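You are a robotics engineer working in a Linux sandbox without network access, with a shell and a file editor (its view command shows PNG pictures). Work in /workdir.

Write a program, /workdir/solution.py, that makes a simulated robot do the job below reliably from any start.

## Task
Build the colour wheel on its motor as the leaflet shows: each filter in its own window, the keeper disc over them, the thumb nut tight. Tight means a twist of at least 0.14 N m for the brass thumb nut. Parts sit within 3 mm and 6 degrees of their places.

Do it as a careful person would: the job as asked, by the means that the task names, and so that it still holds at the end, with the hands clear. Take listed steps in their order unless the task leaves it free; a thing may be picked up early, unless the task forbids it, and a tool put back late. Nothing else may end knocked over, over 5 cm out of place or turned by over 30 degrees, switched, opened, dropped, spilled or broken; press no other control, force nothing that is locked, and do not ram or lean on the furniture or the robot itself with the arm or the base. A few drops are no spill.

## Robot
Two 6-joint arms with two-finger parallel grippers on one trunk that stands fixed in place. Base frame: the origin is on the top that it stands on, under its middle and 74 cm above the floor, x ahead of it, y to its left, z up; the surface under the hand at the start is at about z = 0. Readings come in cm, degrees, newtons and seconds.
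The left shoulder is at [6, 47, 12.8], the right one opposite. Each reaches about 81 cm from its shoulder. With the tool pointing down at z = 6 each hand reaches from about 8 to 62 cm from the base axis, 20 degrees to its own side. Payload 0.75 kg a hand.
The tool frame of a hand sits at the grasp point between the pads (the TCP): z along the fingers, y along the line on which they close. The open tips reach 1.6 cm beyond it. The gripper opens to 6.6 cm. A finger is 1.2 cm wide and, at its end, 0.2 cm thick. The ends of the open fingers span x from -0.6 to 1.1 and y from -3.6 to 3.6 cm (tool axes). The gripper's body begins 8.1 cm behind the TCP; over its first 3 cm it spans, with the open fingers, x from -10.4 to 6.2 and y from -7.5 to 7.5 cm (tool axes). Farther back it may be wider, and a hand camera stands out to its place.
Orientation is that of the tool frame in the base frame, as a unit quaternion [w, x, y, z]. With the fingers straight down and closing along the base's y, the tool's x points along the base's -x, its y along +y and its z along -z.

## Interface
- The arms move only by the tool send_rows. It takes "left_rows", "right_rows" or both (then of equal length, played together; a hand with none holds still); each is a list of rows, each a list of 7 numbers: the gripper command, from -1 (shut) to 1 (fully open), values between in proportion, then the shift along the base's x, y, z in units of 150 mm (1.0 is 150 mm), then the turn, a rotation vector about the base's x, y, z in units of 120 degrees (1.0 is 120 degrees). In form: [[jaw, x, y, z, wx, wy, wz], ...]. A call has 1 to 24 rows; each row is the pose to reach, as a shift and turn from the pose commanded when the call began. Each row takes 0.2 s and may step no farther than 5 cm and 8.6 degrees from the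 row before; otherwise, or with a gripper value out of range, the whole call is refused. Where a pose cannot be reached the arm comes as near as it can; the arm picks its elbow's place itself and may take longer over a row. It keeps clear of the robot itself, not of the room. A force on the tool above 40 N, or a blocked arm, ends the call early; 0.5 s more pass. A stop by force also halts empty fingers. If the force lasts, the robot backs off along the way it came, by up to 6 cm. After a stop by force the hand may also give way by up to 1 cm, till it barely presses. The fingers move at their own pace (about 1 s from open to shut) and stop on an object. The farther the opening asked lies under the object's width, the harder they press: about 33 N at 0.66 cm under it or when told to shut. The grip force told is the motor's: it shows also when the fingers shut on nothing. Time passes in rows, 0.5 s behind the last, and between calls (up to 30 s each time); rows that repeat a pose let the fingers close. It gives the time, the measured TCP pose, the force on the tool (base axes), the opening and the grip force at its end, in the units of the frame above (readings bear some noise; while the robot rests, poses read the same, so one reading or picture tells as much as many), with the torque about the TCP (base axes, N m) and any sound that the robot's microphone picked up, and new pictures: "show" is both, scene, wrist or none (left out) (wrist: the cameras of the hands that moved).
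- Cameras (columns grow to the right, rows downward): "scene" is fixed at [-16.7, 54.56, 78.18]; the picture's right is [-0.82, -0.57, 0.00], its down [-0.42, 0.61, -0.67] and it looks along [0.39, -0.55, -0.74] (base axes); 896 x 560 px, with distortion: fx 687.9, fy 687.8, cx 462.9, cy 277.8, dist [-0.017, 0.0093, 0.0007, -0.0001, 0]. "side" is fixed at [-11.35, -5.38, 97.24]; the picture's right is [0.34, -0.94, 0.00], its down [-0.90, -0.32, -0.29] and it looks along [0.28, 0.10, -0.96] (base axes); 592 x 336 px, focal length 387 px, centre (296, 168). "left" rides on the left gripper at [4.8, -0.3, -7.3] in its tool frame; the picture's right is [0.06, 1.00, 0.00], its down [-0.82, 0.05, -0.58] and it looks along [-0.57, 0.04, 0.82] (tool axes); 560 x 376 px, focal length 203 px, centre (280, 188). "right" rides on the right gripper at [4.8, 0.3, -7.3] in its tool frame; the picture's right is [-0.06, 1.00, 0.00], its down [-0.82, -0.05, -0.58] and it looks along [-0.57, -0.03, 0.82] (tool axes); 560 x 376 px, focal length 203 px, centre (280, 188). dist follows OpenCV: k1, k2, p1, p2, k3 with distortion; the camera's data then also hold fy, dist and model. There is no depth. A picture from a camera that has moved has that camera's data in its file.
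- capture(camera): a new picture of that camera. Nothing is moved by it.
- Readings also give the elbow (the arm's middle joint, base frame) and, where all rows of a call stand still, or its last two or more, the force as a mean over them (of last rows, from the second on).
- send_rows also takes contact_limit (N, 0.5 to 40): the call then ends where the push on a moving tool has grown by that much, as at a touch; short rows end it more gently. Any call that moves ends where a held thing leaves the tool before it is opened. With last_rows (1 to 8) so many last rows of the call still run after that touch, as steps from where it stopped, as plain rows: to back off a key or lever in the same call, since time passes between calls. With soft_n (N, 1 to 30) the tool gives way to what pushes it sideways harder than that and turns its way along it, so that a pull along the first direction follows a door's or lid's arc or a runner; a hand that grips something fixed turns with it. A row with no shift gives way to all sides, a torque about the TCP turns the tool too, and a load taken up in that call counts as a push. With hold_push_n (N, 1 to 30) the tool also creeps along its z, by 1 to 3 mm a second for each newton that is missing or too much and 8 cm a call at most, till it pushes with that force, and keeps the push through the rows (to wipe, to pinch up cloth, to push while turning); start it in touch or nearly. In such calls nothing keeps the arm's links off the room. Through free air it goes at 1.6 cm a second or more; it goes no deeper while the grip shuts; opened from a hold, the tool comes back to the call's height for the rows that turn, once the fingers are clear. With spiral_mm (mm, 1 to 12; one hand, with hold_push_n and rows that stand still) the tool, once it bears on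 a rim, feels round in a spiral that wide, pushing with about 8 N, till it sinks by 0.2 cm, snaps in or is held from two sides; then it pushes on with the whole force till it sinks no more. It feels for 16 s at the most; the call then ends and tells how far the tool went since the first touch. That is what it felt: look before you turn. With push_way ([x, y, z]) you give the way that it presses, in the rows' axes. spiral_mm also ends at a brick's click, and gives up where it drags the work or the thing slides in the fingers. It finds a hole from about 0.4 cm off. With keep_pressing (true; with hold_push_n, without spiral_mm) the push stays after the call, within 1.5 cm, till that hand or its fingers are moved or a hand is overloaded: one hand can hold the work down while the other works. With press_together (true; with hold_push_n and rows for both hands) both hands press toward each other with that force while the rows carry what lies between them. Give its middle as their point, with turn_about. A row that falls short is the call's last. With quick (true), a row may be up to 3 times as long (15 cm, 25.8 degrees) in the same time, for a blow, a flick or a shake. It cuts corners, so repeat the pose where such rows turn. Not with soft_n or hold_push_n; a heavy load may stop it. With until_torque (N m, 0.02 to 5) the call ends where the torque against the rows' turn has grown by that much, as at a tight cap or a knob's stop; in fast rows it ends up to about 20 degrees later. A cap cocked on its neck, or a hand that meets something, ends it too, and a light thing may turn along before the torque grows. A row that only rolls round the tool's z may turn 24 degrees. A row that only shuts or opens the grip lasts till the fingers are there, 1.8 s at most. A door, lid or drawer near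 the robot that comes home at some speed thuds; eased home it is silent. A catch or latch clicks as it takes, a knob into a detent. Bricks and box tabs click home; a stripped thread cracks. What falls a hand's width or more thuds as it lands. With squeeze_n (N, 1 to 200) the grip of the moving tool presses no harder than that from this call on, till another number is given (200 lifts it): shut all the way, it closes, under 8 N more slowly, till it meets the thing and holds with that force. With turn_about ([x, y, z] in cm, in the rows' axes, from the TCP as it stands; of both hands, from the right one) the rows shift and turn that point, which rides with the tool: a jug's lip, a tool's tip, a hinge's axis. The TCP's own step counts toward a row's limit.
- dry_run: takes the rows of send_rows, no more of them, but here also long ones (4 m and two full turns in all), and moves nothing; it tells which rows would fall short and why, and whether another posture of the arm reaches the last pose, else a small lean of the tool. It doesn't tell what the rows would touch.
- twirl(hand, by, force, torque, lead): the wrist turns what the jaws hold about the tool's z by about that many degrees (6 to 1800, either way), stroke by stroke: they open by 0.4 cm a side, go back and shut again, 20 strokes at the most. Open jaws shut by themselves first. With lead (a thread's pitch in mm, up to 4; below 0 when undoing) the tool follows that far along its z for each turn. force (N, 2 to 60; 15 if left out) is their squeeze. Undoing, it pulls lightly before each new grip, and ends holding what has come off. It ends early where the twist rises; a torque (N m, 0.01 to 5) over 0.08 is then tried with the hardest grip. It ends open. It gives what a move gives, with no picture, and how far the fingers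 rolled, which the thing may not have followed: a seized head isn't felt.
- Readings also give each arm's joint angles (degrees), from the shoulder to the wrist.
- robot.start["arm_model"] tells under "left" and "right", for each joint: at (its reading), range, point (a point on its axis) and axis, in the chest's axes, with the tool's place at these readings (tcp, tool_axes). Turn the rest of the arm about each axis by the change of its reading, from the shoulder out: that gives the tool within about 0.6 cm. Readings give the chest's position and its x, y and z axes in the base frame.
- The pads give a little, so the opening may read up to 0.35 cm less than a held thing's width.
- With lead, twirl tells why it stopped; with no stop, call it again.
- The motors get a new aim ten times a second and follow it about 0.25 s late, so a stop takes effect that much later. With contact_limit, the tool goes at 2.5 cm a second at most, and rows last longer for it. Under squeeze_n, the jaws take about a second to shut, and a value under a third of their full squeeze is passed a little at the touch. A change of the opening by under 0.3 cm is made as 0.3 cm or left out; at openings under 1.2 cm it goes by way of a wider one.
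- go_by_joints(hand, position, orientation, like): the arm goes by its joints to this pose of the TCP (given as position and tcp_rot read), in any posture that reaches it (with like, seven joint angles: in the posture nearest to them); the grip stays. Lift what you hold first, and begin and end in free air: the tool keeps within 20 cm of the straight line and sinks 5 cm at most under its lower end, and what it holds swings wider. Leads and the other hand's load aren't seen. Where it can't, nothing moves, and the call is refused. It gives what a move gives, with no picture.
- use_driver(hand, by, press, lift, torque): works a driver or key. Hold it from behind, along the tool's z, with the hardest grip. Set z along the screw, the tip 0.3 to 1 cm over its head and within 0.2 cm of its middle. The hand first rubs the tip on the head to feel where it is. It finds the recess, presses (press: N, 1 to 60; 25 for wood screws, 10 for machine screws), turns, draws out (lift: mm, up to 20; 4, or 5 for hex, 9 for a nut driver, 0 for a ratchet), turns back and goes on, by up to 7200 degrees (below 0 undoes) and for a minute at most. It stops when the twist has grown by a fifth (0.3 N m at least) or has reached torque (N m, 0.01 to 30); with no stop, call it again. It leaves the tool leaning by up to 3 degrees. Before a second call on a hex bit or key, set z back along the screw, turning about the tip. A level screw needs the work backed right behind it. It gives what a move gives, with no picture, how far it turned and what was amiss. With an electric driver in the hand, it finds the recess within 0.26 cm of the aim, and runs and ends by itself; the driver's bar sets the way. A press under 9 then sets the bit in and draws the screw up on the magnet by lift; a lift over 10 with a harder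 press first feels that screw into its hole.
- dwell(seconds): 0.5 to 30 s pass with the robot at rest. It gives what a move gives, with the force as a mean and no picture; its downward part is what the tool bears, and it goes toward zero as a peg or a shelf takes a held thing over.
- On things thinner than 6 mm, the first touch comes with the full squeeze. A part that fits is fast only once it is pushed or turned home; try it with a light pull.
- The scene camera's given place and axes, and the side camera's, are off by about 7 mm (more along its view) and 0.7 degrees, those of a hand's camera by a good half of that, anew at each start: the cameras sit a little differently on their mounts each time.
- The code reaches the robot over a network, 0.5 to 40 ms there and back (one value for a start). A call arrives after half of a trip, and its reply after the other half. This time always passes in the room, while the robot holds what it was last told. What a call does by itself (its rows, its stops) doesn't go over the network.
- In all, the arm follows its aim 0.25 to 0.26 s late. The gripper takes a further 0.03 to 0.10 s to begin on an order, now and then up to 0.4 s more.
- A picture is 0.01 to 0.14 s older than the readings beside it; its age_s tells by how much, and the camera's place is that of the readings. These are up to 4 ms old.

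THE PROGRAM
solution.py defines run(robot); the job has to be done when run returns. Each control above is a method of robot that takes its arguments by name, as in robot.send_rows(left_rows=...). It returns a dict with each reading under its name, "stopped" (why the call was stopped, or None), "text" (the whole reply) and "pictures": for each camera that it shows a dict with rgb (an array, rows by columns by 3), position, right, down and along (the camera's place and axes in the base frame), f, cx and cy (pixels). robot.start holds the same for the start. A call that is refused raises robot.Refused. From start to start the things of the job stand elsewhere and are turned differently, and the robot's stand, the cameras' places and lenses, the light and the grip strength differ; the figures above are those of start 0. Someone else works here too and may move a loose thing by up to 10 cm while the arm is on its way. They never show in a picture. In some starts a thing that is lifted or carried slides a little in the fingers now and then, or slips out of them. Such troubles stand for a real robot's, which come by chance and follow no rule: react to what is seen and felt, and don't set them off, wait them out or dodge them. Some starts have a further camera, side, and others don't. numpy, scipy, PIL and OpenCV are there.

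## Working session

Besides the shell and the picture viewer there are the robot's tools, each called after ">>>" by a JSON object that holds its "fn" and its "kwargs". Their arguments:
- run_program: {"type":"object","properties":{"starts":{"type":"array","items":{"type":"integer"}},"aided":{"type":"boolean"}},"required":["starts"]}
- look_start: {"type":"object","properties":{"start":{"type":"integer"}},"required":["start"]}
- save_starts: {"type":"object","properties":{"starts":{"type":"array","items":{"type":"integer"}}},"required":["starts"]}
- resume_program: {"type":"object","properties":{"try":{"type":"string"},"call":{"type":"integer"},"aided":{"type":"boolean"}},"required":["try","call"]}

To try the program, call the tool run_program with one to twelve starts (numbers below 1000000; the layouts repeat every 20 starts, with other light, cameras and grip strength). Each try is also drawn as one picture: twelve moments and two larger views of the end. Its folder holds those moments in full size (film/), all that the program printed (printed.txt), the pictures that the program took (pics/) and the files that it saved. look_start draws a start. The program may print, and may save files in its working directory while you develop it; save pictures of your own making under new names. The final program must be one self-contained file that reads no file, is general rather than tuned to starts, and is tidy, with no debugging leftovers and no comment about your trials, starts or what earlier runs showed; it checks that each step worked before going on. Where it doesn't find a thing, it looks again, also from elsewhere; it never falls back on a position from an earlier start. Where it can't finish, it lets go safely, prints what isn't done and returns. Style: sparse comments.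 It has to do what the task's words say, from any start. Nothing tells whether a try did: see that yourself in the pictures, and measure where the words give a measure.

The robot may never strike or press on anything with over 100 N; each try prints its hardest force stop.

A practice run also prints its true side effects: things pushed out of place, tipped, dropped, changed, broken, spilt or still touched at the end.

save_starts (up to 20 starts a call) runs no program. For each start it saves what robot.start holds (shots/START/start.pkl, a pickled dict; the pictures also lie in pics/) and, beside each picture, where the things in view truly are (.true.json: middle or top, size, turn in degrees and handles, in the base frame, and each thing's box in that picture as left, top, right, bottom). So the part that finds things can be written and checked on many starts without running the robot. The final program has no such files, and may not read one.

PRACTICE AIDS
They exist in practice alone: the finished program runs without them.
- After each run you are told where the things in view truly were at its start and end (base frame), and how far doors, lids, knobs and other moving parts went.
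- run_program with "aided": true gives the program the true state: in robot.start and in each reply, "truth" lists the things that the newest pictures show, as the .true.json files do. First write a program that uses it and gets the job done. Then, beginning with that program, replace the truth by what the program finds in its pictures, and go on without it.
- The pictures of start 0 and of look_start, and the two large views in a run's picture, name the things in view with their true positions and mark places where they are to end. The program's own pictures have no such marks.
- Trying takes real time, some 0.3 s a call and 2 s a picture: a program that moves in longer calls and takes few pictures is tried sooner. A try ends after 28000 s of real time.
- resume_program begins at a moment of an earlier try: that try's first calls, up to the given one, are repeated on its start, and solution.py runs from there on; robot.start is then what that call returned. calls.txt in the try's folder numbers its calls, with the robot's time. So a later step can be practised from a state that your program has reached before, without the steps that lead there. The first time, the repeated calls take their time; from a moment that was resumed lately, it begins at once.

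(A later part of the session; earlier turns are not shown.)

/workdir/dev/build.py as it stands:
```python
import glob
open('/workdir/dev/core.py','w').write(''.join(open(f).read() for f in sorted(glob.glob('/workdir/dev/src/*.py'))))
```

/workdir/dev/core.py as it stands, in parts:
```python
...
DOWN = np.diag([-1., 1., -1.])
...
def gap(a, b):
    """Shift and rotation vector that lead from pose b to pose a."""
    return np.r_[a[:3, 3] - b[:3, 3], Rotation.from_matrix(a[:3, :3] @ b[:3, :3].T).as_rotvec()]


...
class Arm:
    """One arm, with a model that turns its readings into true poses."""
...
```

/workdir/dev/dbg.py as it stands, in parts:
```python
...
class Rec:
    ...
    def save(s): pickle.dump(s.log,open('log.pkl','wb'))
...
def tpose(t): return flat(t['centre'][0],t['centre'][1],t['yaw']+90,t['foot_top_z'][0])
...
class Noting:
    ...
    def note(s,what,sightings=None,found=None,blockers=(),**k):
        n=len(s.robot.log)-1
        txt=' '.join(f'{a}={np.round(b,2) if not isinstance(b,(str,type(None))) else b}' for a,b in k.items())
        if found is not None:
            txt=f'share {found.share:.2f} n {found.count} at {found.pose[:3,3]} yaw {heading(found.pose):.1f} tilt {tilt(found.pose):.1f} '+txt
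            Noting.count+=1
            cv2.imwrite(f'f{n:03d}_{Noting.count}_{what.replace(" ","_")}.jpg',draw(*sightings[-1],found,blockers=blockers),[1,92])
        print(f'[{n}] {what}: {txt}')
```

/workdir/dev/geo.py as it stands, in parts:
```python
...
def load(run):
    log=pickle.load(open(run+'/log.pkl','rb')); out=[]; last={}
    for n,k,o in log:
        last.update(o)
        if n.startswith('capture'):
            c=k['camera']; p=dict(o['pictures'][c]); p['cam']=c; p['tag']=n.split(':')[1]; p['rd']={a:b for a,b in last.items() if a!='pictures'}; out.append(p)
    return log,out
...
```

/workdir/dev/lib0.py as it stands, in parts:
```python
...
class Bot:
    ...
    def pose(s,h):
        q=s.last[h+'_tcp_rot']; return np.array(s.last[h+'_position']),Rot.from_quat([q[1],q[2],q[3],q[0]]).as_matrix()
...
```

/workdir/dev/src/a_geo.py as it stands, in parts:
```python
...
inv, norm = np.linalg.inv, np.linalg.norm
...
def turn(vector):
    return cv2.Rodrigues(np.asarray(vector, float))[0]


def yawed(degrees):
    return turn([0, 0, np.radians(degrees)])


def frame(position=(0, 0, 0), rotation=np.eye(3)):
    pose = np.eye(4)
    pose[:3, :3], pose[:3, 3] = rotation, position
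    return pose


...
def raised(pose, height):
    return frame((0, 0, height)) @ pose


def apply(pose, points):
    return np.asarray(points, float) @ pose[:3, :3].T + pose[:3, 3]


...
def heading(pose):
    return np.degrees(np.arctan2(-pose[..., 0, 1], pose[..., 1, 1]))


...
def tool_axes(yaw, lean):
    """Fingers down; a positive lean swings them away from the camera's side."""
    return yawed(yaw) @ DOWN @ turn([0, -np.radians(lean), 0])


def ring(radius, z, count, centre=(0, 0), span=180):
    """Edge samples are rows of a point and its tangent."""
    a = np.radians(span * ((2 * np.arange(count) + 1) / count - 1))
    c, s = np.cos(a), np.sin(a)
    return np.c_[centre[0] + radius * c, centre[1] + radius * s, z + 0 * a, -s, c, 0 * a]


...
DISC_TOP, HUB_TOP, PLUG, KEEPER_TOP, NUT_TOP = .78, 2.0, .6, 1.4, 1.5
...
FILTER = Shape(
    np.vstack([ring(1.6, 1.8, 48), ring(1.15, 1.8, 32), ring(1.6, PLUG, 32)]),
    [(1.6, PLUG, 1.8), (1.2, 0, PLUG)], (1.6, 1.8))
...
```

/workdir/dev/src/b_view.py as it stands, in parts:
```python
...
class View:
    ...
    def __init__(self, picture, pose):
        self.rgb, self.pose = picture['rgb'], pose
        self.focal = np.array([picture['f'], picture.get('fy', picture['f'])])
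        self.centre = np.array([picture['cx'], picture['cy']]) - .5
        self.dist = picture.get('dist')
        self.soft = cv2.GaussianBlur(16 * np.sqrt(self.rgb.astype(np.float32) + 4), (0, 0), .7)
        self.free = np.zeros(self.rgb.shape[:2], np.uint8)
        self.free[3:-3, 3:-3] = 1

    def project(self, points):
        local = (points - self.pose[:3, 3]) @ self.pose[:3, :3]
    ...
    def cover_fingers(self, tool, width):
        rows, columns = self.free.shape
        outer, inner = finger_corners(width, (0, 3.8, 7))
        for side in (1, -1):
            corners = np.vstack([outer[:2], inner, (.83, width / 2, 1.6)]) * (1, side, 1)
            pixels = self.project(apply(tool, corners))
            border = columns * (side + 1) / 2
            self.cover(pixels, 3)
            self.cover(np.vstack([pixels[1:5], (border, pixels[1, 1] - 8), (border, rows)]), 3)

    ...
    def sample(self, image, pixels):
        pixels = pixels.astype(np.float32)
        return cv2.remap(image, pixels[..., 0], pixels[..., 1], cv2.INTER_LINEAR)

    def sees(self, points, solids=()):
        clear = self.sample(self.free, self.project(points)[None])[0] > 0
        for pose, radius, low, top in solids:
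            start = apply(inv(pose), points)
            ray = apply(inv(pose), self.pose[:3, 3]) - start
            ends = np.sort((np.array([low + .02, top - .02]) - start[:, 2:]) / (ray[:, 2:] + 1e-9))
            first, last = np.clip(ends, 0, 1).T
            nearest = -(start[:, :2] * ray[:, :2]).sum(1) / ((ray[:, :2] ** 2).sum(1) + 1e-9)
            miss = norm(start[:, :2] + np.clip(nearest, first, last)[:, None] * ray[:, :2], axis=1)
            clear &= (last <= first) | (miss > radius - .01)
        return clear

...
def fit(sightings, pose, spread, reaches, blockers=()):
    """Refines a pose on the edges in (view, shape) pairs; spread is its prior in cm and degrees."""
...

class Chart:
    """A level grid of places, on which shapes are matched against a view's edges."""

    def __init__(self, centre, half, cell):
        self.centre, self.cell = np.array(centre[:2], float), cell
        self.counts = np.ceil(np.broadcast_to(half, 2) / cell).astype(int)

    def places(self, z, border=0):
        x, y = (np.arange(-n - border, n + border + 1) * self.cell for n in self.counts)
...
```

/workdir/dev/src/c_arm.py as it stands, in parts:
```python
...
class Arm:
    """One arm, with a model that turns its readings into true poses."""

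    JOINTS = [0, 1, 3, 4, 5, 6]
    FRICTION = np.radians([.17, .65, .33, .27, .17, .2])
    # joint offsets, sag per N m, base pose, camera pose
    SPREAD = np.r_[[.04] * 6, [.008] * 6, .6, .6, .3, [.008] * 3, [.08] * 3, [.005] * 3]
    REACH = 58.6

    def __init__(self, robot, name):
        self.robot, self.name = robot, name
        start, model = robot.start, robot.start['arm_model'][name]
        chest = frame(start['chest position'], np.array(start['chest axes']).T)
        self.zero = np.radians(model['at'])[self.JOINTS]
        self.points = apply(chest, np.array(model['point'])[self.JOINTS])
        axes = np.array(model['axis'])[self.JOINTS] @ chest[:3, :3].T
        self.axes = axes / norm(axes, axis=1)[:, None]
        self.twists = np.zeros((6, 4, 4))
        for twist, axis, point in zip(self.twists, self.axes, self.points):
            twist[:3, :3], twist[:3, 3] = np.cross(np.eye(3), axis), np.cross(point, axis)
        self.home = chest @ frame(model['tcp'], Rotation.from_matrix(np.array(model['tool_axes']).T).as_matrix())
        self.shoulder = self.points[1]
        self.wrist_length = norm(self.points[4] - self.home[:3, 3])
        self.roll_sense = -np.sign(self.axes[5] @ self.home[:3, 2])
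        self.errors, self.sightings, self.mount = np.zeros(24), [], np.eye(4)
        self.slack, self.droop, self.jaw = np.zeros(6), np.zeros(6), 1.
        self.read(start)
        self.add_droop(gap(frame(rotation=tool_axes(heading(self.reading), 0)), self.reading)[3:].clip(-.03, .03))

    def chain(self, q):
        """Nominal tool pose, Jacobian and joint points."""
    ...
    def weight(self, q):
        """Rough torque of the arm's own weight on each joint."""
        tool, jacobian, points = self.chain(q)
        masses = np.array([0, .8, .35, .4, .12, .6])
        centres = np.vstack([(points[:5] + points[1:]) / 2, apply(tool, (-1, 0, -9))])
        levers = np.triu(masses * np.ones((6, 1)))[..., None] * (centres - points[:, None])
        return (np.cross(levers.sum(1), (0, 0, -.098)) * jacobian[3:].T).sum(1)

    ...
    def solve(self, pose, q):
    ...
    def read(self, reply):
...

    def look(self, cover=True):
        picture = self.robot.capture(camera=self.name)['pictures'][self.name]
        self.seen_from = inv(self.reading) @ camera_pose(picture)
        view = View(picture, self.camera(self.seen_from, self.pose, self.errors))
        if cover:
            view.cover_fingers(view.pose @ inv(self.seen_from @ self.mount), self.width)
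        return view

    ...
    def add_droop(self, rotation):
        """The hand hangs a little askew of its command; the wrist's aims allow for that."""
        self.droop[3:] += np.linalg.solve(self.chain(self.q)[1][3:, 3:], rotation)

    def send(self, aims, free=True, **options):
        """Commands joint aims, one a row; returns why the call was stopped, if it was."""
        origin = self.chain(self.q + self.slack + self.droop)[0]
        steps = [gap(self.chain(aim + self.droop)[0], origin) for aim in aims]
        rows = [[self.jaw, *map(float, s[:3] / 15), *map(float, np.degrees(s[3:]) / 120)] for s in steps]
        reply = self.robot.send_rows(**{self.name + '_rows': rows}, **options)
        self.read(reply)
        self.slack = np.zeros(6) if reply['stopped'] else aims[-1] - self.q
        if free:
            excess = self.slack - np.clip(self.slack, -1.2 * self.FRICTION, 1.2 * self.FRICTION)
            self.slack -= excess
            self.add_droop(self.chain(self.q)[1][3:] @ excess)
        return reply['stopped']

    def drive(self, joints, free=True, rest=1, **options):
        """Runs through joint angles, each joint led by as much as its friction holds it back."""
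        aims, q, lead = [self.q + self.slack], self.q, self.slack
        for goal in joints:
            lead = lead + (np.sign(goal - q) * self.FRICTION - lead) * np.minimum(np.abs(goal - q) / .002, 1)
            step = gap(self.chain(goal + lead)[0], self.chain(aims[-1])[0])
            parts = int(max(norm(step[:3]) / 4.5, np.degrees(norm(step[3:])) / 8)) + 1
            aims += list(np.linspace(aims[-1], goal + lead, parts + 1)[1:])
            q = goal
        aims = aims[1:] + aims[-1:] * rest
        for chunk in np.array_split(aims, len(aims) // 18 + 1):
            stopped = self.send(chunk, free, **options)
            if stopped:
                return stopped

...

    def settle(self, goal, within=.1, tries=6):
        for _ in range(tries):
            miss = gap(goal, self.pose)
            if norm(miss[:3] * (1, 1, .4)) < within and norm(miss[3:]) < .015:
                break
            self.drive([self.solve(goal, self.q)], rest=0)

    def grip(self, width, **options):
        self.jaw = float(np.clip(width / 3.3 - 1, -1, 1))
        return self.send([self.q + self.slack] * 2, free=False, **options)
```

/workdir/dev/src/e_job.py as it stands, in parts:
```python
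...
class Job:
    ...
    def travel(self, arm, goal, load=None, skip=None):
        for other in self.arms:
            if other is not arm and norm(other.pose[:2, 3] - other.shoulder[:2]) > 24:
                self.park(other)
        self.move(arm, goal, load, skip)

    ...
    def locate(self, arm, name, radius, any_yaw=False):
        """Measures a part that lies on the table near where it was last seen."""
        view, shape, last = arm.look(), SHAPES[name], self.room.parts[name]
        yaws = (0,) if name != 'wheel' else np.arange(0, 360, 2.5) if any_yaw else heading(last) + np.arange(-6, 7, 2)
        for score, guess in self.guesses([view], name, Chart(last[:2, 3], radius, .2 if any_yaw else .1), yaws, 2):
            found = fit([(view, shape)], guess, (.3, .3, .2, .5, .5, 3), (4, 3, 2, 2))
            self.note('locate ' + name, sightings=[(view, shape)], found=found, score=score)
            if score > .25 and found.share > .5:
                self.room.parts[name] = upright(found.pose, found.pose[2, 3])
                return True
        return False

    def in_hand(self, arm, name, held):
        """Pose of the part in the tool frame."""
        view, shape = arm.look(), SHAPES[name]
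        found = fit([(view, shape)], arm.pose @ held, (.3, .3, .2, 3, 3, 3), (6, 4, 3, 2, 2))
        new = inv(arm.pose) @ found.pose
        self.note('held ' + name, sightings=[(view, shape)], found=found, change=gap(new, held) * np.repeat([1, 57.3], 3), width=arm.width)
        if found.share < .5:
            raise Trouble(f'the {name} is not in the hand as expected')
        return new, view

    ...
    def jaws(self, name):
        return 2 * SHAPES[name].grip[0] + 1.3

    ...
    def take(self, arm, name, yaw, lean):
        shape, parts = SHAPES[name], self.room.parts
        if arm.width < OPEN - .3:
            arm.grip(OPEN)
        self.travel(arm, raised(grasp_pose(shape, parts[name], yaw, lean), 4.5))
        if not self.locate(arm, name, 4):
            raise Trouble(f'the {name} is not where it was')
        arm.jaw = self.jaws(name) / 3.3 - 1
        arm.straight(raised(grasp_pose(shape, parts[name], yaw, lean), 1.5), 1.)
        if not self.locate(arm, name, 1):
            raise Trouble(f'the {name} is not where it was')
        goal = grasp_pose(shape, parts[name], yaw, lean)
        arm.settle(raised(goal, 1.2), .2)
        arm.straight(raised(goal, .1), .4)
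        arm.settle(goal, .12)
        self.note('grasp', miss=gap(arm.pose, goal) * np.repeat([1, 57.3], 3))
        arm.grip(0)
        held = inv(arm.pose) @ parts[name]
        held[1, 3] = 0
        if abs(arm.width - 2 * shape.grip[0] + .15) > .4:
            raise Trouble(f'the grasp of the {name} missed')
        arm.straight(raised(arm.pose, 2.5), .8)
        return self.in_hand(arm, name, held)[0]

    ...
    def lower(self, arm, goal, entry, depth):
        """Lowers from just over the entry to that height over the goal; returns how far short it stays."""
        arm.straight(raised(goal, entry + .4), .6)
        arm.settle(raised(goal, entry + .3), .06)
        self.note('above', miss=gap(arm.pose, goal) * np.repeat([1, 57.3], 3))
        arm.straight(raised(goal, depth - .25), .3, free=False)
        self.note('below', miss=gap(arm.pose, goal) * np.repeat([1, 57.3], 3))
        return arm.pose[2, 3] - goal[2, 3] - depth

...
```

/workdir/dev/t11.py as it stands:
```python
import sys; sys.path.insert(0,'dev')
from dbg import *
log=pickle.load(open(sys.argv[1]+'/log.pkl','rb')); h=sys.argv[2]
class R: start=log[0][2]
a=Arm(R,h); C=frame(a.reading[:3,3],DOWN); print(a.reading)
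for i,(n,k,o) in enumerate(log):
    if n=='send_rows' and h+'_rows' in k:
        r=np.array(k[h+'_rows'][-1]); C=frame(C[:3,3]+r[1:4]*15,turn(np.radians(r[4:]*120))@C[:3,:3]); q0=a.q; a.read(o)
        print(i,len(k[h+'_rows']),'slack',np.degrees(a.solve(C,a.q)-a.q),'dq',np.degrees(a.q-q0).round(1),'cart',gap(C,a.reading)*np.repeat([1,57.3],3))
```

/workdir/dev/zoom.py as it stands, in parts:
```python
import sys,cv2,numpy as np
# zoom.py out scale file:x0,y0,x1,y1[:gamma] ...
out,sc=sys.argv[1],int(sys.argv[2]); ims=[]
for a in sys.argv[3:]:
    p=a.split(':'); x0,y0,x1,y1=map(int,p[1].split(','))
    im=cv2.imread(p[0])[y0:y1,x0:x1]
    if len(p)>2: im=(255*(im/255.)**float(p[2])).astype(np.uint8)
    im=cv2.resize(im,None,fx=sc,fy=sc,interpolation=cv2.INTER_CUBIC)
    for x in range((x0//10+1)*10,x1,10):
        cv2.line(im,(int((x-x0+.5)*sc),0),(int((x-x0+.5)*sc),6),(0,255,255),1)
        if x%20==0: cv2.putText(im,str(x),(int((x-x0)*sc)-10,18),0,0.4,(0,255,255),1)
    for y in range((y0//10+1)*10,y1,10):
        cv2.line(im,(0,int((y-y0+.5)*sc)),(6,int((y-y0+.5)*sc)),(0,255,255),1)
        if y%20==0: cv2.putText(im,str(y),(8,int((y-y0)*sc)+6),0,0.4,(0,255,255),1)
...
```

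View /workdir/dev/a.png

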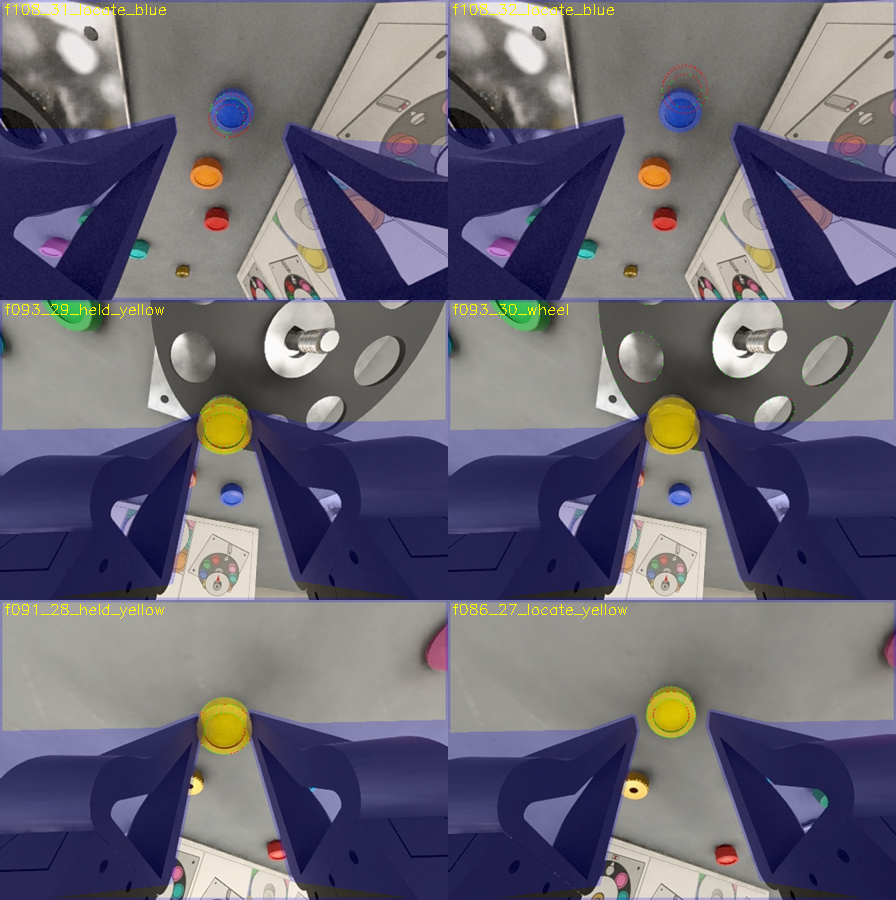

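```bash
cd /workdir; python dev/zoom.py dev/a.png 3 runs/009_start0/f108_31_locate_blue.jpg:480,180,680,380 runs/009_start0/f093_29_held_yellow.jpg:460,210,660,410 runs/009_start0/f086_27_locate_yellow.jpg:460,180,660,380
cat > dev/t12.py <<'E'
import sys; sys.path.insert(0,'dev')
from dbg import *
for run in sys.argv[1:]:
  log=pickle.load(open(run+'/log.pkl','rb'))
  for h in ('left','right'):
    class R: start=log[0][2]
    a=Arm(R,h); C=frame(a.reading[:3,3],DOWN); D=[]
    for i,(n,k,o) in enumerate(log):
        if n=='send_rows' and h+'_rows' in k:
            rows=np.array(k[h+'_rows']); C0=C; f=lambda r:frame(C0[:3,3]+r[1:4]*15,turn(np.radians(r[4:]*120))@C0[:3,:3]); C=f(rows[-1]); q0=a.q; a.read(o)
            if len(rows)>5 and np.allclose(rows[-1],rows[-2]) and a.width>4:
                d=a.solve(C,a.q)-a.solve(f(rows[-3]),a.q)
                D.append((a.q,a.weight(a.q),np.clip(d/.005,-1,1),C,a.reading,i))
    if len(D)<6: continue
    def res(x):
        r=[]
        for q,w,d,C,Rd,i in D:
            e=gap(frame(x[12:15])@C,a.chain(q+x[:6]*w+x[6:12]*d)[0]); r.append(e*np.repeat([1,30],3))
        return np.r_[np.ravel(r),x[:12]*3]
    s=least_squares(res,np.zeros(15),loss='soft_l1',f_scale=.2); x=s.x
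    print(run,h,len(D),'k',np.degrees(x[:6]),'fric',np.degrees(x[6:12]),'p0',x[12:],'rms',s.fun[:-12].reshape(-1,6).std(0),'raw',res(x*0)[:-12].reshape(-1,6).std(0))
    print('   torque range',np.min([d[1] for d in D],0),np.max([d[1] for d in D],0))
E
python dev/t12.py runs/007_start0 runs/009_start0; python dev/t11.py runs/009_start0 right | tail -22
```

```text
runs/007_start0 left 10 k [ 0.   -0.07 -0.31 -1.3   1.12 -0.05] fric [ 0.39 -0.47 -0.21  0.41  0.34  0.42] p0 [ 0.11 -0.14  1.  ] rms [0.1  0.19 0.3  0.22 0.06 0.17] raw [0.1  0.17 0.31 0.28 0.11 0.16]
   torque range [ 0.    1.65  3.37 -0.22  0.01 -0.  ] [0.   6.4  3.72 0.23 0.3  0.  ]
runs/007_start0 right 10 k [ 0.   -0.25 -0.04  0.11  1.15  0.07] fric [-0.7   2.92 -1.32 -0.26  1.32  0.37] p0 [ 0.03 -0.11  0.63] rms [0.1  0.19 0.42 0.23 0.11 0.09] raw [0.1  0.14 0.59 0.34 0.12 0.09]
   torque range [ 0.    1.63  3.44 -0.2   0.03 -0.  ] [0.   7.42 3.72 0.24 0.29 0.  ]
runs/009_start0 left 14 k [ 0.   -0.19 -0.1  -0.5  -0.03  0.03] fric [-0.33 -0.6  -0.48  0.14  0.21  0.24] p0 [0.03 0.09 1.  ] rms [0.09 0.17 0.33 0.22 0.1  0.14] raw [0.11 0.18 0.44 0.35 0.14 0.14]
   torque range [ 0.    1.6   2.93 -0.21  0.02 -0.  ] [0.   7.26 3.7  0.24 0.29 0.  ]
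runs/009_start0 right 11 k [ 0.   -0.24 -0.11  0.15  2.33  0.06] fric [-0.58  2.39 -0.64 -0.04  0.57  0.13] p0 [-0.02 -0.11  0.72] rms [0.12 0.23 0.44 0.23 0.14 0.19] raw [0.15 0.21 0.64 0.38 0.16 0.18]
   torque range [ 0.    1.52  2.95 -0.22  0.04 -0.  ] [0.   7.31 3.72 0.22 0.29 0.  ]
25 12 slack [-0.01 -0.33  0.15 -0.17 -0.72  0.37] dq [-10.8  10.4 -14.4  16.8   7.9 -54.9] cart [ 0.11  0.16  0.27  0.82 -0.35 -0.42]
31 10 slack [-0.25 -0.74  0.5   0.13 -0.47  0.07] dq [-15.7 -39.3  45.4  -0.5  -2.4   2. ] cart [ 0.02 -0.16  0.15  0.73 -0.23 -0.33]
32 10 slack [-0.41 -0.53  0.97  0.06 -0.93 -0.01] dq [-42.  -21.9  11.8   0.4  14.3  -0.9] cart [-0.06 -0.14 -0.33  0.23 -0.47 -0.41]
83 11 slack [ 0.22  0.55 -0.43 -0.15 -1.2   0.1 ] dq [ 26.3  29.7   2.2   0.2 -30.8  -3.9] cart [ 0.4   0.48 -0.08  0.66 -0.93  0.2 ]
85 4 slack [ 0.01  0.56  0.59 -0.34 -1.44  0.29] dq [-0.1  3.6  1.2 -0.  -5.6 -0.5] cart [ 0.07 -0.05 -0.54 -0.01 -0.38 -0.1 ]
87 1 slack [ 0.04  0.58  0.76 -0.45 -1.55  0.7 ] dq [ 0.   0.5  0.2  0.  -0.8  0. ] cart [ 0.02 -0.12 -0.61 -0.09 -0.38 -0.4 ]
88 5 slack [ 0.05  0.56  0.31 -0.51 -1.01  0.65] dq [ 0.   1.6  1.4 -0.  -3.   0.3] cart [ 0.09 -0.06 -0.41 -0.08 -0.33 -0.3 ]
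89 2 slack [ 0.06  0.59  0.25  0.06 -1.    0.22] dq [-0.  -0.   0.1 -0.6 -0.   0.4] cart [ 0.02  0.08 -0.4   0.15  0.01 -0.18]
90 5 slack [-0.01 -0.58 -0.37 -0.09 -0.69  0.41] dq [-0.  -3.6 -1.5  0.1  4.9 -0.2] cart [ 0.43  0.36  0.5   1.05 -1.22 -0.37]
92 15 slack [ 0.22 -0.67  0.5  -0.   -0.92  0.55] dq [ 25.3  42.1 -73.9   0.6  32.9  45.6] cart [-0.14  0.23  0.38  1.03 -0.38 -0.36]
94 2 slack [ 0.3  -1.98  1.22 -0.24 -1.31  0.49] dq [ 0.5  0.1  1.7 -1.5 -2.4  0.7] cart [-0.15  0.18  1.26  1.89 -0.88 -0.12]
95 1 slack [ 0.22 -2.16  0.82  0.39 -1.01  0.12] dq [ 0.2 -0.8  1.2 -0.1 -0.5 -0. ] cart [-0.25  0.29  1.63  2.3  -0.44  0.06]
96 1 slack [ 0.02 -2.24  0.36  0.25 -1.06 -0.06] dq [-0.  -0.1 -0.2  0.4  0.4  0. ] cart [ 0.03  0.39  1.96  2.86 -0.84  0.07]
97 1 slack [-0.08 -1.96  0.48 -0.18 -0.8   0.31] dq [ 0.  -0.4 -0.2  0.  -0.6 -0.5] cart [ 0.21  0.14  1.64  2.12 -0.88 -0.27]
98 1 slack [-0.15 -0.73  0.54 -0.16 -0.66  0.29] dq [ 0.  -0.   0.8 -0.2  0.2  0.4] cart [ 0.2  -0.01  0.42  0.75 -0.45 -0.45]
99 1 slack [-0.19 -0.72  0.06  0.07 -0.78 -0.  ] dq [-0.   0.  -0.2 -0.   0.3 -0. ] cart [ 0.24  0.22  0.66  1.46 -0.47 -0.22]
100 1 slack [-0.1  -0.69  0.56 -0.03 -1.1   0.11] dq [-0.1 -0.  -0.9  0.3  0.  -0.2] cart [ 0.17  0.15  0.38  1.08 -0.43 -0.24]
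101 7 slack [ 0.08 -0.42  0.22  0.03 -0.57  0.34] dq [ 0.   0.1  2.6 -0.4 -2.6  0.1] cart [-0.03  0.17  0.29  0.7  -0.26 -0.27]
102 2 slack [ 0.08 -0.43  0.13  0.02 -0.47  0.22] dq [ 0.   0.   0.1  0.  -0.1  0.1] cart [-0.02  0.17  0.34  0.7  -0.27 -0.14]
103 5 slack [ 0.03 -2.17  0.06  0.06 -0.7  -0.  ] dq [ 0.  -0.7 -4.4 -0.   5.2  0. ] cart [ 0.05  0.28  2.06  2.64 -0.94  0.06]
105 10 slack [-0.25 -1.02  0.66  0.07 -0.56 -0.15] dq [-14.1 -44.9  54.3   1.  -10.5 -21.5] cart [-0.   -0.21  0.26  0.79 -0.46 -0.12]
106 10 slack [-0.27 -0.89  1.02 -0.07 -0.59  0.13] dq [-38.5 -27.1  15.2   0.7  12.6 -21.7] cart [-0.24 -0.19 -0.24  0.04 -0.48 -0.36]
```

View /workdir/dev/a.png

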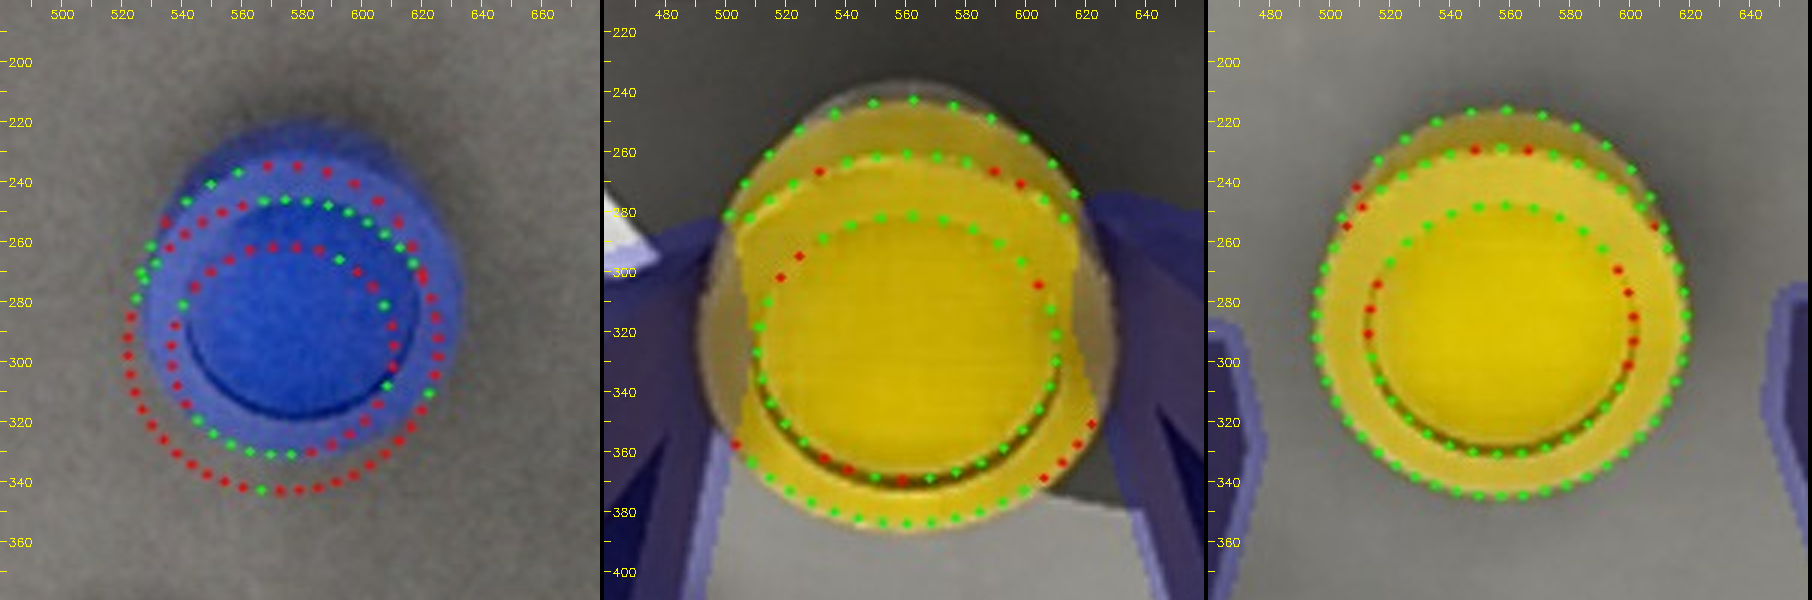

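```bash
cd /workdir; cat > solution.py <<'E'
import sys
sys.path.insert(0,'/workdir/dev')
from dbg import *
class J(Noting,Job): pass
def run(robot):
    r=Rec(robot); j=J(r); T=r.truth; out=[]
    j.room.plate=tpose(T['motor plate']); l=T['colour wheel leaflet']; j.room.leaflet=tpose(l)@frame((-9.65,0,0))
    for a in j.arms:
        side=np.sign(a.shoulder[1])
        for rad,z in ((22,14),(32,14),(42,14),(50,14),(55,14),(56.5,14),(45,25)):
            az=-side*60
            P=frame((*(a.shoulder[:2]+yawed(az)[:2,0]*rad),z),tool_axes(az,0)); j.travel(a,P); q=a.solve(P,a.q)
            for s in (1,-1,1,-1):
                d=np.radians([1,1,1,1,1,1])*s*(1.5)*np.array([1,1,-1,1,1,1])
                a.send(list(np.linspace(a.q+a.slack,q+d*1.5,3))+[q+d*1.5],free=False)
                out.append((a.name,rad,z,s,len(r.log)-1))
    r.save(); pickle.dump(out,open('sag.pkl','wb'))
E
```

```text
(no output)
```

>>> {"fn": "run_program", "kwargs": {"starts": [0,7,33], "aided": true}}

```text
start 0: the program ran to its end; ended at 111 s after 72 calls; force stops 0; side effects: none; picture: runs/010_start0/film.png
truly, at the start (base frame, cm): filter wheel middle [18.6, 29.0, 1.0], turned 142.0 degrees; red filter middle [39.6, -5.9, 0.9], turned -25.0 degrees; green filter middle [24.0, -9.0, 0.9], turned -131.0 degrees; blue filter middle [38.3, 8.9, 0.9], turned -57.0 degrees; yellow filter middle [28.3, -26.6, 0.9], turned -161.0 degrees; purple filter middle [10.7, -9.9, 0.9], turned 168.0 degrees; orange filter middle [37.3, 1.9, 0.9], turned -56.0 degrees; teal filter middle [28.7, -16.5, 0.9], turned 21.0 degrees; pink filter middle [15.7, -18.7, 0.9], turned 103.0 degrees; keeper disc middle [37.2, 26.3, 0.7], turned -12.0 degrees; brass thumb nut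 middle [36.1, -24.3, 0.8], turned 69.0 degrees; motor plate middle [21.0, 5.0, 4.7], turned -90.0 degrees; colour wheel leaflet middle [55.8, -3.8, 13.3], turned -88.0 degrees
truly, at the end (base frame, cm): filter wheel middle [18.6, 29.0, 1.0], turned 142.0 degrees; red filter middle [39.6, -5.9, 0.9], turned -25.0 degrees; green filter middle [24.0, -9.0, 0.9], turned -131.0 degrees; blue filter middle [38.3, 8.9, 0.9], turned -57.0 degrees; yellow filter middle [28.3, -26.6, 0.9], turned -161.0 degrees; purple filter middle [10.7, -9.9, 0.9], turned 168.0 degrees; orange filter middle [37.3, 1.9, 0.9], turned -56.0 degrees; teal filter middle [28.7, -16.5, 0.9], turned 21.0 degrees; pink filter middle [15.7, -18.7, 0.9], turned 103.0 degrees; keeper disc middle [37.2, 26.3, 0.7], turned -12.0 degrees; brass thumb nut middle [36.1, -24.3, 0.8], turned 69.0 degrees; motor plate middle [21.0, 5.0, 4.7], turned -90.0 degrees; colour wheel leaflet middle [55.8, -3.8, 13.3], turned -88.0 degrees

start 7: the program ran to its end; ended at 111 s after 72 calls; force stops 0; side effects: none; picture: runs/010_start7/film.png
truly, at the start (base frame, cm): filter wheel middle [13.8, 28.0, 1.0], turned -63.0 degrees; red filter middle [21.3, -20.2, 0.9], turned -7.0 degrees; green filter middle [10.1, -24.7, 0.9], turned 97.0 degrees; blue filter middle [29.8, -20.2, 0.9], turned -46.0 degrees; yellow filter middle [43.4, 1.9, 0.9], turned 69.0 degrees; purple filter middle [35.1, -32.9, 0.9], turned -175.0 degrees; orange filter middle [23.2, -14.8, 0.9], turned 158.0 degrees; teal filter middle [41.4, -13.1, 0.9], turned 19.0 degrees; pink filter middle [39.1, -6.9, 0.9], turned -73.0 degrees; keeper disc middle [39.6, 24.9, 0.7], turned -141.0 degrees; brass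 thumb nut middle [24.2, -36.2, 0.8], turned 38.0 degrees; motor plate middle [26.0, 0.0, 4.7], turned -90.0 degrees; colour wheel leaflet middle [58.7, -4.5, 13.3], turned -92.0 degrees
truly, at the end (base frame, cm): filter wheel middle [13.8, 28.0, 1.0], turned -63.0 degrees; red filter middle [21.3, -20.2, 0.9], turned -7.0 degrees; green filter middle [10.1, -24.7, 0.9], turned 97.0 degrees; blue filter middle [29.8, -20.2, 0.9], turned -46.0 degrees; yellow filter middle [43.4, 1.9, 0.9], turned 69.0 degrees; purple filter middle [35.1, -32.9, 0.9], turned -175.0 degrees; orange filter middle [23.2, -14.8, 0.9], turned 158.0 degrees; teal filter middle [41.4, -13.1, 0.9], turned 19.0 degrees; pink filter middle [39.1, -6.9, 0.9], turned -73.0 degrees; keeper disc middle [39.6, 24.9, 0.7], turned -141.0 degrees; brass thumb nut middle [24.2, -36.2, 0.8], turned 38.0 degrees; motor plate middle [26.0, 0.0, 4.7], turned -90.0 degrees; colour wheel leaflet middle [58.7, -4.5, 13.3], turned -92.0 degrees

start 33: the program ran to its end; ended at 111 s after 72 calls; force stops 0; side effects: none; picture: runs/010_start33/film.png
truly, at the start (base frame, cm): filter wheel middle [20.0, 23.8, 1.0], turned 2.0 degrees; red filter middle [34.3, -24.7, 0.9], turned 65.0 degrees; green filter middle [50.9, -17.6, 0.9], turned -140.0 degrees; blue filter middle [21.1, -35.2, 0.9], turned 67.0 degrees; yellow filter middle [18.1, -9.4, 0.9], turned 163.0 degrees; purple filter middle [49.0, -11.2, 0.9], turned 117.0 degrees; orange filter middle [41.3, -7.2, 0.9], turned 79.0 degrees; teal filter middle [15.4, -17.8, 0.9], turned -107.0 degrees; pink filter middle [43.2, -23.2, 0.9], turned 85.0 degrees; keeper disc middle [36.8, 27.6, 0.7], turned 77.0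 degrees; brass thumb nut middle [7.4, -5.7, 0.8], turned 148.0 degrees; motor plate middle [31.0, 5.0, 4.7], turned -90.0 degrees; colour wheel leaflet middle [67.9, -7.2, 13.3], turned -95.0 degrees
truly, at the end (base frame, cm): filter wheel middle [20.0, 23.8, 1.0], turned 2.0 degrees; red filter middle [34.3, -24.7, 0.9], turned 65.0 degrees; green filter middle [50.9, -17.6, 0.9], turned -140.0 degrees; blue filter middle [21.1, -35.2, 0.9], turned 67.0 degrees; yellow filter middle [18.1, -9.4, 0.9], turned 163.0 degrees; purple filter middle [49.0, -11.2, 0.9], turned 117.0 degrees; orange filter middle [41.3, -7.2, 0.9], turned 79.0 degrees; teal filter middle [15.4, -17.8, 0.9], turned -107.0 degrees; pink filter middle [43.2, -23.2, 0.9], turned 85.0 degrees; keeper disc middle [36.8, 27.6, 0.7], turned 77.0 degrees; brass thumb nut middle [7.4, -5.7, 0.8], turned 148.0 degrees; motor plate middle [31.0, 5.0, 4.7], turned -90.0 degrees; colour wheel leaflet middle [67.9, -7.2, 13.3], turned -95.0 degrees
```

```bash
cd /workdir; cat > dev/t13.py <<'E'
import sys; sys.path.insert(0,'dev')
from dbg import *
for run in sys.argv[1:]:
  log=pickle.load(open(run+'/log.pkl','rb')); S=pickle.load(open(run+'/sag.pkl','rb'))
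  for h in ('left','right'):
    class R: start=log[0][2]
    a=Arm(R,h); C=frame(a.reading[:3,3],DOWN); D={}
    for i,(n,k,o) in enumerate(log):
        if n=='send_rows' and h+'_rows' in k:
            r=np.array(k[h+'_rows'][-1]); C=frame(C[:3,3]+r[1:4]*15,turn(np.radians(r[4:]*120))@C[:3,:3]); a.read(o); D[i]=(C,a.q,a.weight(a.q))
    G={}
    for n,rad,z,s,i in S:
        if n==h: G.setdefault((rad,z),[]).append((s,)+D[i])
    def sl(p0): return {k:[(s,a.solve(frame(p0)@C,q)-q,w) for s,C,q,w in v] for k,v in G.items()}
    def res(x):
        return np.concatenate([np.degrees(np.mean([d for s,d,w in v],0)-x[3:9]*np.mean([w for s,d,w in v],0)) for v in sl(x[:3]).values()]+[x[3:]])
    x=least_squares(res,np.zeros(9)).x
    print(run,h,'p0',x[:3],'k',np.degrees(x[3:]))
    for k,v in sl(x[:3]).items(): print('  ',k,'w',v[0][2][1:5],'centre',np.degrees(np.mean([d for s,d,w in v],0)),'band',np.degrees(np.mean([d*s for s,d,w in v],0)))
E
python dev/t13.py runs/010_start*
```

```text
runs/010_start0 left p0 [0.11 0.18 1.09] k [-0.   -0.15 -0.22 13.83  5.18  0.69]
   (22, 14) w [ 2.19  3.34 -0.02  0.04] centre [-0.26 -0.33 -0.6  -0.24  0.16  0.08] band [ 0.06  0.28 -0.51  0.22  0.36 -0.08]
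   (32, 14) w [ 4.07  3.32 -0.02  0.04] centre [-0.25 -0.81 -0.48 -0.32  0.22  0.14] band [ 0.09  0.62 -0.55  0.2   0.34  0.08]
   (42, 14) w [ 5.88  3.4  -0.02  0.04] centre [-0.05 -0.82 -0.57 -0.19  0.12  0.28] band [-0.06  0.71 -0.46  0.13  0.19  0.03]
   (50, 14) w [ 7.27  3.47 -0.03  0.04] centre [-0.11 -0.78 -1.16 -0.22  0.57  0.24] band [-0.11  0.88 -0.48  0.14  0.19  0.04]
   (55, 14) w [ 8.19  3.44 -0.02  0.03] centre [-0.01 -1.17 -0.75 -0.26  0.31  0.14] band [-0.12  0.93 -0.44  0.18  0.24  0.19]
   (56.5, 14) w [ 8.57  3.36 -0.02  0.01] centre [-0.02 -1.67 -0.68 -0.22  0.45  0.14] band [-0.11  0.28  0.07  0.21  0.09  0.04]
   (45, 25) w [ 6.39  3.41 -0.02  0.03] centre [-0.14 -0.79 -0.88 -0.27  0.32  0.08] band [-0.04  0.54 -0.29  0.25  0.1   0.1 ]
runs/010_start0 right p0 [ 0.09 -0.08  0.51] k [-0.   -0.18 -0.12 -0.15  1.83  0.21]
   (22, 14) w [ 2.22  3.33 -0.02  0.04] centre [-0.32 -0.36 -0.37  0.15  0.07 -0.15] band [ 0.18  0.37 -0.45  0.33  0.27  0.11]
   (32, 14) w [ 4.09  3.32 -0.02  0.04] centre [ 0.05 -0.53 -0.49  0.01  0.03  0.32] band [ 0.16  0.59 -0.48  0.17  0.23  0.13]
   (42, 14) w [ 5.89  3.39 -0.02  0.03] centre [-0.04 -1.   -0.36 -0.02  0.    0.19] band [ 0.    0.71 -0.37  0.35  0.09  0.07]
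   (50, 14) w [ 7.29  3.47 -0.02  0.04] centre [ 0.11 -1.08 -0.62 -0.01  0.28  0.27] band [-0.15  1.08 -0.91  0.29  0.49  0.1 ]
   (55, 14) w [ 8.23  3.44 -0.02  0.03] centre [-0.09 -1.48  0.    0.03 -0.14  0.15] band [-0.17  0.83 -0.15  0.31  0.06  0.19]
   (56.5, 14) w [ 8.56  3.36 -0.02  0.01] centre [-0.04 -1.84 -0.55  0.06  0.31  0.08] band [-0.14  0.36  0.14  0.22 -0.15  0.19]
   (45, 25) w [ 6.38  3.4  -0.02  0.03] centre [-0.23 -0.99 -0.54  0.09  0.18  0.07] band [-0.04  0.78 -0.47  0.26  0.29  0.08]
runs/010_start33 left p0 [0.09 0.16 0.84] k [ 0.   -0.17 -0.1  20.21  0.86  1.04]
   (22, 14) w [ 2.22  3.35 -0.02  0.04] centre [-0.43 -0.54 -0.26 -0.24 -0.03 -0.14] band [ 0.14  0.35 -0.32  0.1   0.1   0.19]
   (32, 14) w [ 4.1   3.32 -0.02  0.04] centre [-0.09 -0.64 -0.42 -0.33  0.06  0.33] band [-0.    0.52 -0.33  0.2   0.26  0.01]
   (42, 14) w [ 5.89  3.4  -0.03  0.03] centre [-0.15 -1.16 -0.15 -0.32  0.05  0.25] band [ 0.09  0.67 -0.34  0.11  0.23  0.02]
   (50, 14) w [ 7.28  3.47 -0.03  0.03] centre [ 0.04 -1.18 -0.29 -0.28 -0.01  0.39] band [-0.07  1.   -0.66  0.15  0.41  0.17]
   (55, 14) w [ 8.2   3.44 -0.03  0.03] centre [-0.05 -1.01 -0.77 -0.32  0.21  0.09] band [-0.07  0.85 -0.26  0.15  0.25  0.19]
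   (56.5, 14) w [ 8.51  3.37 -0.02  0.03] centre [ 0.02 -1.53 -0.21 -0.31  0.04  0.2 ] band [-0.13  0.78 -0.18  0.2   0.16  0.11]
   (45, 25) w [ 6.41  3.41 -0.03  0.04] centre [-0.04 -1.15 -0.25 -0.39  0.04  0.14] band [-0.04  0.86 -0.5   0.1   0.26  0.  ]
runs/010_start33 right p0 [ 0.08 -0.09  0.54] k [-0.   -0.15 -0.06  2.5  -0.82  0.61]
   (22, 14) w [ 2.24  3.32 -0.02  0.03] centre [-0.38 -0.26 -0.12  0.01 -0.16  0.09] band [ 0.1   0.39 -0.5   0.2   0.31  0.07]
   (32, 14) w [ 4.12  3.31 -0.02  0.04] centre [-0.12 -0.57 -0.1  -0.09 -0.17  0.15] band [ 0.21  0.65 -0.56  0.17  0.26  0.27]
   (42, 14) w [ 5.89  3.39 -0.03  0.03] centre [-0.09 -0.77 -0.4  -0.05  0.02  0.22] band [ 0.15  0.7  -0.43  0.1   0.26  0.23]
   (50, 14) w [ 7.29  3.47 -0.02  0.03] centre [-0.13 -1.46  0.46  0.04 -0.35  0.12] band [ 0.02  0.97 -0.61  0.18  0.35  0.17]
   (55, 14) w [ 8.19  3.45 -0.03  0.03] centre [ 0.09 -0.88 -0.83 -0.02  0.34  0.34] band [-0.15  0.98 -0.5   0.24  0.39  0.09]
   (56.5, 14) w [ 8.51  3.36 -0.03  0.03] centre [-0.08 -1.36 -0.04 -0.03 -0.17  0.08] band [-0.12  1.5  -1.1   0.17  0.84  0.22]
   (45, 25) w [ 6.37  3.41 -0.03  0.04] centre [-0.03 -0.94 -0.39 -0.1   0.17  0.13] band [ 0.07  0.97 -0.67  0.18  0.4   0.21]
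runs/010_start7 left p0 [0.09 0.07 0.99] k [-0.   -0.12 -0.22 10.16  2.1   0.2 ]
   (22, 14) w [ 2.18  3.35 -0.02  0.05] centre [-0.18 -0.12 -0.54 -0.31 -0.02  0.13] band [ 0.09  0.39 -0.49  0.18  0.21  0.04]
   (32, 14) w [ 4.07  3.32 -0.02  0.04] centre [-0.18 -0.37 -0.59 -0.18  0.03 -0.01] band [ 0.11  0.56 -0.54  0.24  0.3   0.15]
   (42, 14) w [ 5.89  3.39 -0.02  0.03] centre [-0.01 -0.75 -0.6  -0.27  0.07  0.13] band [ 0.04  0.68 -0.48  0.23  0.24 -0.05]
   (50, 14) w [ 7.28  3.47 -0.03  0.03] centre [-0.01 -0.87 -0.8  -0.24  0.14  0.15] band [-0.09  0.81 -0.42  0.22  0.2   0.06]
   (55, 14) w [ 8.19  3.44 -0.02  0.03] centre [ 0.05 -0.79 -1.36 -0.23  0.56  0.05] band [-0.14  1.   -0.53  0.27  0.27  0.07]
   (56.5, 14) w [ 8.5   3.34 -0.03  0.03] centre [-0.   -1.04 -0.76 -0.27  0.16  0.04] band [-0.12  0.21  1.03  0.16 -0.45  0.09]
   (45, 25) w [ 6.38  3.41 -0.03  0.03] centre [ 0.03 -0.8  -0.66 -0.32  0.11  0.06] band [-0.03  0.83 -0.57  0.15  0.28 -0.01]
runs/010_start7 right p0 [ 0.06 -0.11  0.4 ] k [-0.   -0.18 -0.07  2.65 -3.32 -0.03]
   (22, 14) w [ 2.23  3.34 -0.02  0.04] centre [-0.09 -0.3  -0.34 -0.22 -0.22 -0.02] band [ 0.06  0.41 -0.52  0.21  0.32  0.11]
   (32, 14) w [ 4.11  3.32 -0.02  0.04] centre [-0.17 -0.79 -0.17 -0.16 -0.26  0.02] band [ 0.06  0.67 -0.67  0.17  0.46  0.11]
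   (42, 14) w [ 5.91  3.39 -0.02  0.03] centre [-0.01 -0.99 -0.33 -0.18 -0.1   0.21] band [ 0.03  0.65 -0.39  0.13  0.11  0.04]
   (50, 14) w [ 7.31  3.46 -0.02  0.03] centre [ 0.03 -1.27 -0.18 -0.17 -0.15  0.05] band [-0.1   0.84 -0.44  0.22  0.17  0.13]
   (55, 14) w [ 8.21  3.44 -0.02  0.03] centre [-0.01 -1.48 -0.1  -0.16 -0.19  0.08] band [-0.16  1.19 -0.92  0.23  0.55  0.03]
   (56.5, 14) w [ 8.53  3.33 -0.02  0.03] centre [-0.   -1.5  -0.23 -0.19 -0.08  0.07] band [-0.12  0.63  0.    0.2   0.    0.23]
   (45, 25) w [ 6.39  3.4  -0.02  0.03] centre [-0.   -1.07 -0.22 -0.21 -0.25  0.03] band [-0.04  0.8  -0.55  0.2   0.29  0.15]
```

```bash
cd /workdir; python - <<'E'
p='dev/src/c_arm.py'; s=open(p).read()
s=s.replace("""    FRICTION = np.radians([.17, .65, .33, .27, .17, .2])
""","""    # how far the joints trail their aims: by friction, and per N m of load by friction and sag
    FRICTION = np.radians([.15, .15, .44, .23, .22, .17])
    LOAD_FRICTION = np.radians([0, .095, 0, 0, 0, 0])
    SAG = np.radians([0, -.16, -.13, 0, 0, 0])
""")
s=s.replace("""        self.add_droop(gap(frame(rotation=tool_axes(heading(self.reading), 0)), self.reading)[3:].clip(-.03, .03))
""","""        upright_hand = frame(rotation=tool_axes(heading(self.reading), 0))
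        self.add_droop(gap(upright_hand, self.command(self.q))[3:].clip(-.03, .03))
""")
s=s.replace("""    def send(self, aims""","""    def friction(self):
        return self.FRICTION + self.LOAD_FRICTION * np.abs(self.weight(self.q))

    def command(self, aim):
        return self.chain(aim + self.SAG * self.weight(aim) + self.droop)[0]

    def send(self, aims""")
s=s.replace("""        origin = self.chain(self.q + self.slack + self.droop)[0]
        steps = [gap(self.chain(aim + self.droop)[0], origin) for aim in aims]
""","""        origin = self.command(self.q + self.slack)
        steps = [gap(self.command(aim), origin) for aim in aims]
""")
s=s.replace("-1.2 * self.FRICTION, 1.2 * self.FRICTION","-1.2 * self.friction(), 1.2 * self.friction()")
s=s.replace("""            lead = lead + (np.sign(goal - q) * self.FRICTION - lead) * np.minimum(np.abs(goal - q) / .002, 1)
""","""            full = np.sign(goal - q) * (self.FRICTION + self.LOAD_FRICTION * np.abs(self.weight(goal)))
            lead = lead + (full - lead) * np.minimum(np.abs(goal - q) / .002, 1)
""")
s=s.replace("""    def friction(self):
        return self.FRICTION + self.LOAD_FRICTION * np.abs(self.weight(self.q))
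""","""    def friction(self, q):
        return self.FRICTION + self.LOAD_FRICTION * np.abs(self.weight(q))
""").replace("self.friction()","self.friction(self.q)").replace("(self.FRICTION + self.LOAD_FRICTION * np.abs(self.weight(goal)))","self.friction(goal)")
old=s[s.index("    def settle("):s.index("    def grip(")]
s=s.replace(old,'''    def settle(self, goal, within=.1, height=.15, tries=7):
        for _ in range(tries):
            miss = gap(goal, self.pose)
            level = abs(miss[2]) < height
            if norm(miss[:2]) < within and level and norm(miss[3:]) < .015:
                break
            self.drive([self.solve(raised(goal, -miss[2] * level), self.q)], rest=0)

''')
s=s.replace("""    def look(self, cover=True):""","""    def look(self, cover=True):""")
open(p,'w').write(s)

p='dev/src/b_view.py'; s=open(p).read()
s=s.replace("""        self.free[3:-3, 3:-3] = 1
""","""        self.free[3:-3, 3:-3] = 1
        self.whole, self.jaws = self.free.copy(), None
""")
s=s.replace("""        rows, columns = self.free.shape
""","""        self.jaws = inv(tool), width / 2 + .1
        rows, columns = self.free.shape
""")
s=s.replace("""        clear = self.sample(self.free, self.project(points)[None])[0] > 0
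""","""        pixels = self.project(points)[None]
        clear = self.sample(self.free, pixels)[0] > 0
        if self.jaws:
            clear |= (np.abs(apply(self.jaws[0], points)[:, 1]) < self.jaws[1]) & (self.sample(self.whole, pixels)[0] > 0)
""")
s=s.replace("""class Chart:""","""def best_fit(sightings, pose, spread, shift, blockers=()):
    \"\"\"Rings within rings mislead a fit, so it is also begun from places around the pose.\"\"\"
    starts = [pose] + [frame(yawed(a) @ (shift, 0, 0)) @ pose for a in range(0, 360, 60)]
    best = max((fit(sightings, start, spread, (4, 3, 2), blockers) for start in starts), key=lambda f: f.count)
    return fit(sightings, best.pose, spread, (2, 2), blockers)


class Chart:""")
open(p,'w').write(s)
p='dev/src/a_geo.py'; s=open(p).read()
s=s.replace("ring(1.6, 1.8, 48), ring(1.15, 1.8, 32), ring(1.6, PLUG, 32)","ring(1.6, 1.8, 56), ring(1.6, PLUG, 56)")
open(p,'w').write(s)
p='dev/src/e_job.py'; s=open(p).read()
s=s.replace("found = fit([(view, shape)], guess, (.3, .3, .2, .5, .5, 3), (4, 3, 2, 2))","found = best_fit([(view, shape)], guess, (.3, .3, .2, .5, .5, 3), .35)")
s=s.replace("found = fit([(view, shape)], arm.pose @ held, (.3, .3, .2, 3, 3, 3), (6, 4, 3, 2, 2))","found = best_fit([(view, shape)], arm.pose @ held, (.3, .3, .2, 3, 3, 3), .2)")
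s=s.replace("arm.settle(raised(goal, 1.2), .2)","arm.settle(raised(goal, 1.3), .25, .3)").replace("arm.settle(goal, .12)","arm.settle(goal, .15)")
s=s.replace("arm.settle(raised(goal, entry + .3), .06)","arm.settle(raised(goal, entry + .35), .06, .2)")
open(p,'w').write(s)
p='dev/dbg.py'; s=open(p).read()
s=s.replace("b=np.round","b=np.round").replace("{np.round(b,2) if not isinstance(b,(str,type(None))) else b}","{np.round(np.float64(b),2) if not isinstance(b,(str,type(None))) else b}")
s=s.replace("        print(f'[{n}] {what}: {txt}')","        open('notes.txt','a').write(f'[{n}] {what}: {txt}\\n')")
open(p,'w').write(s)
E
python dev/build.py; cp runs/009_start0/solution.py solution.py
```

```text
(no output)
```

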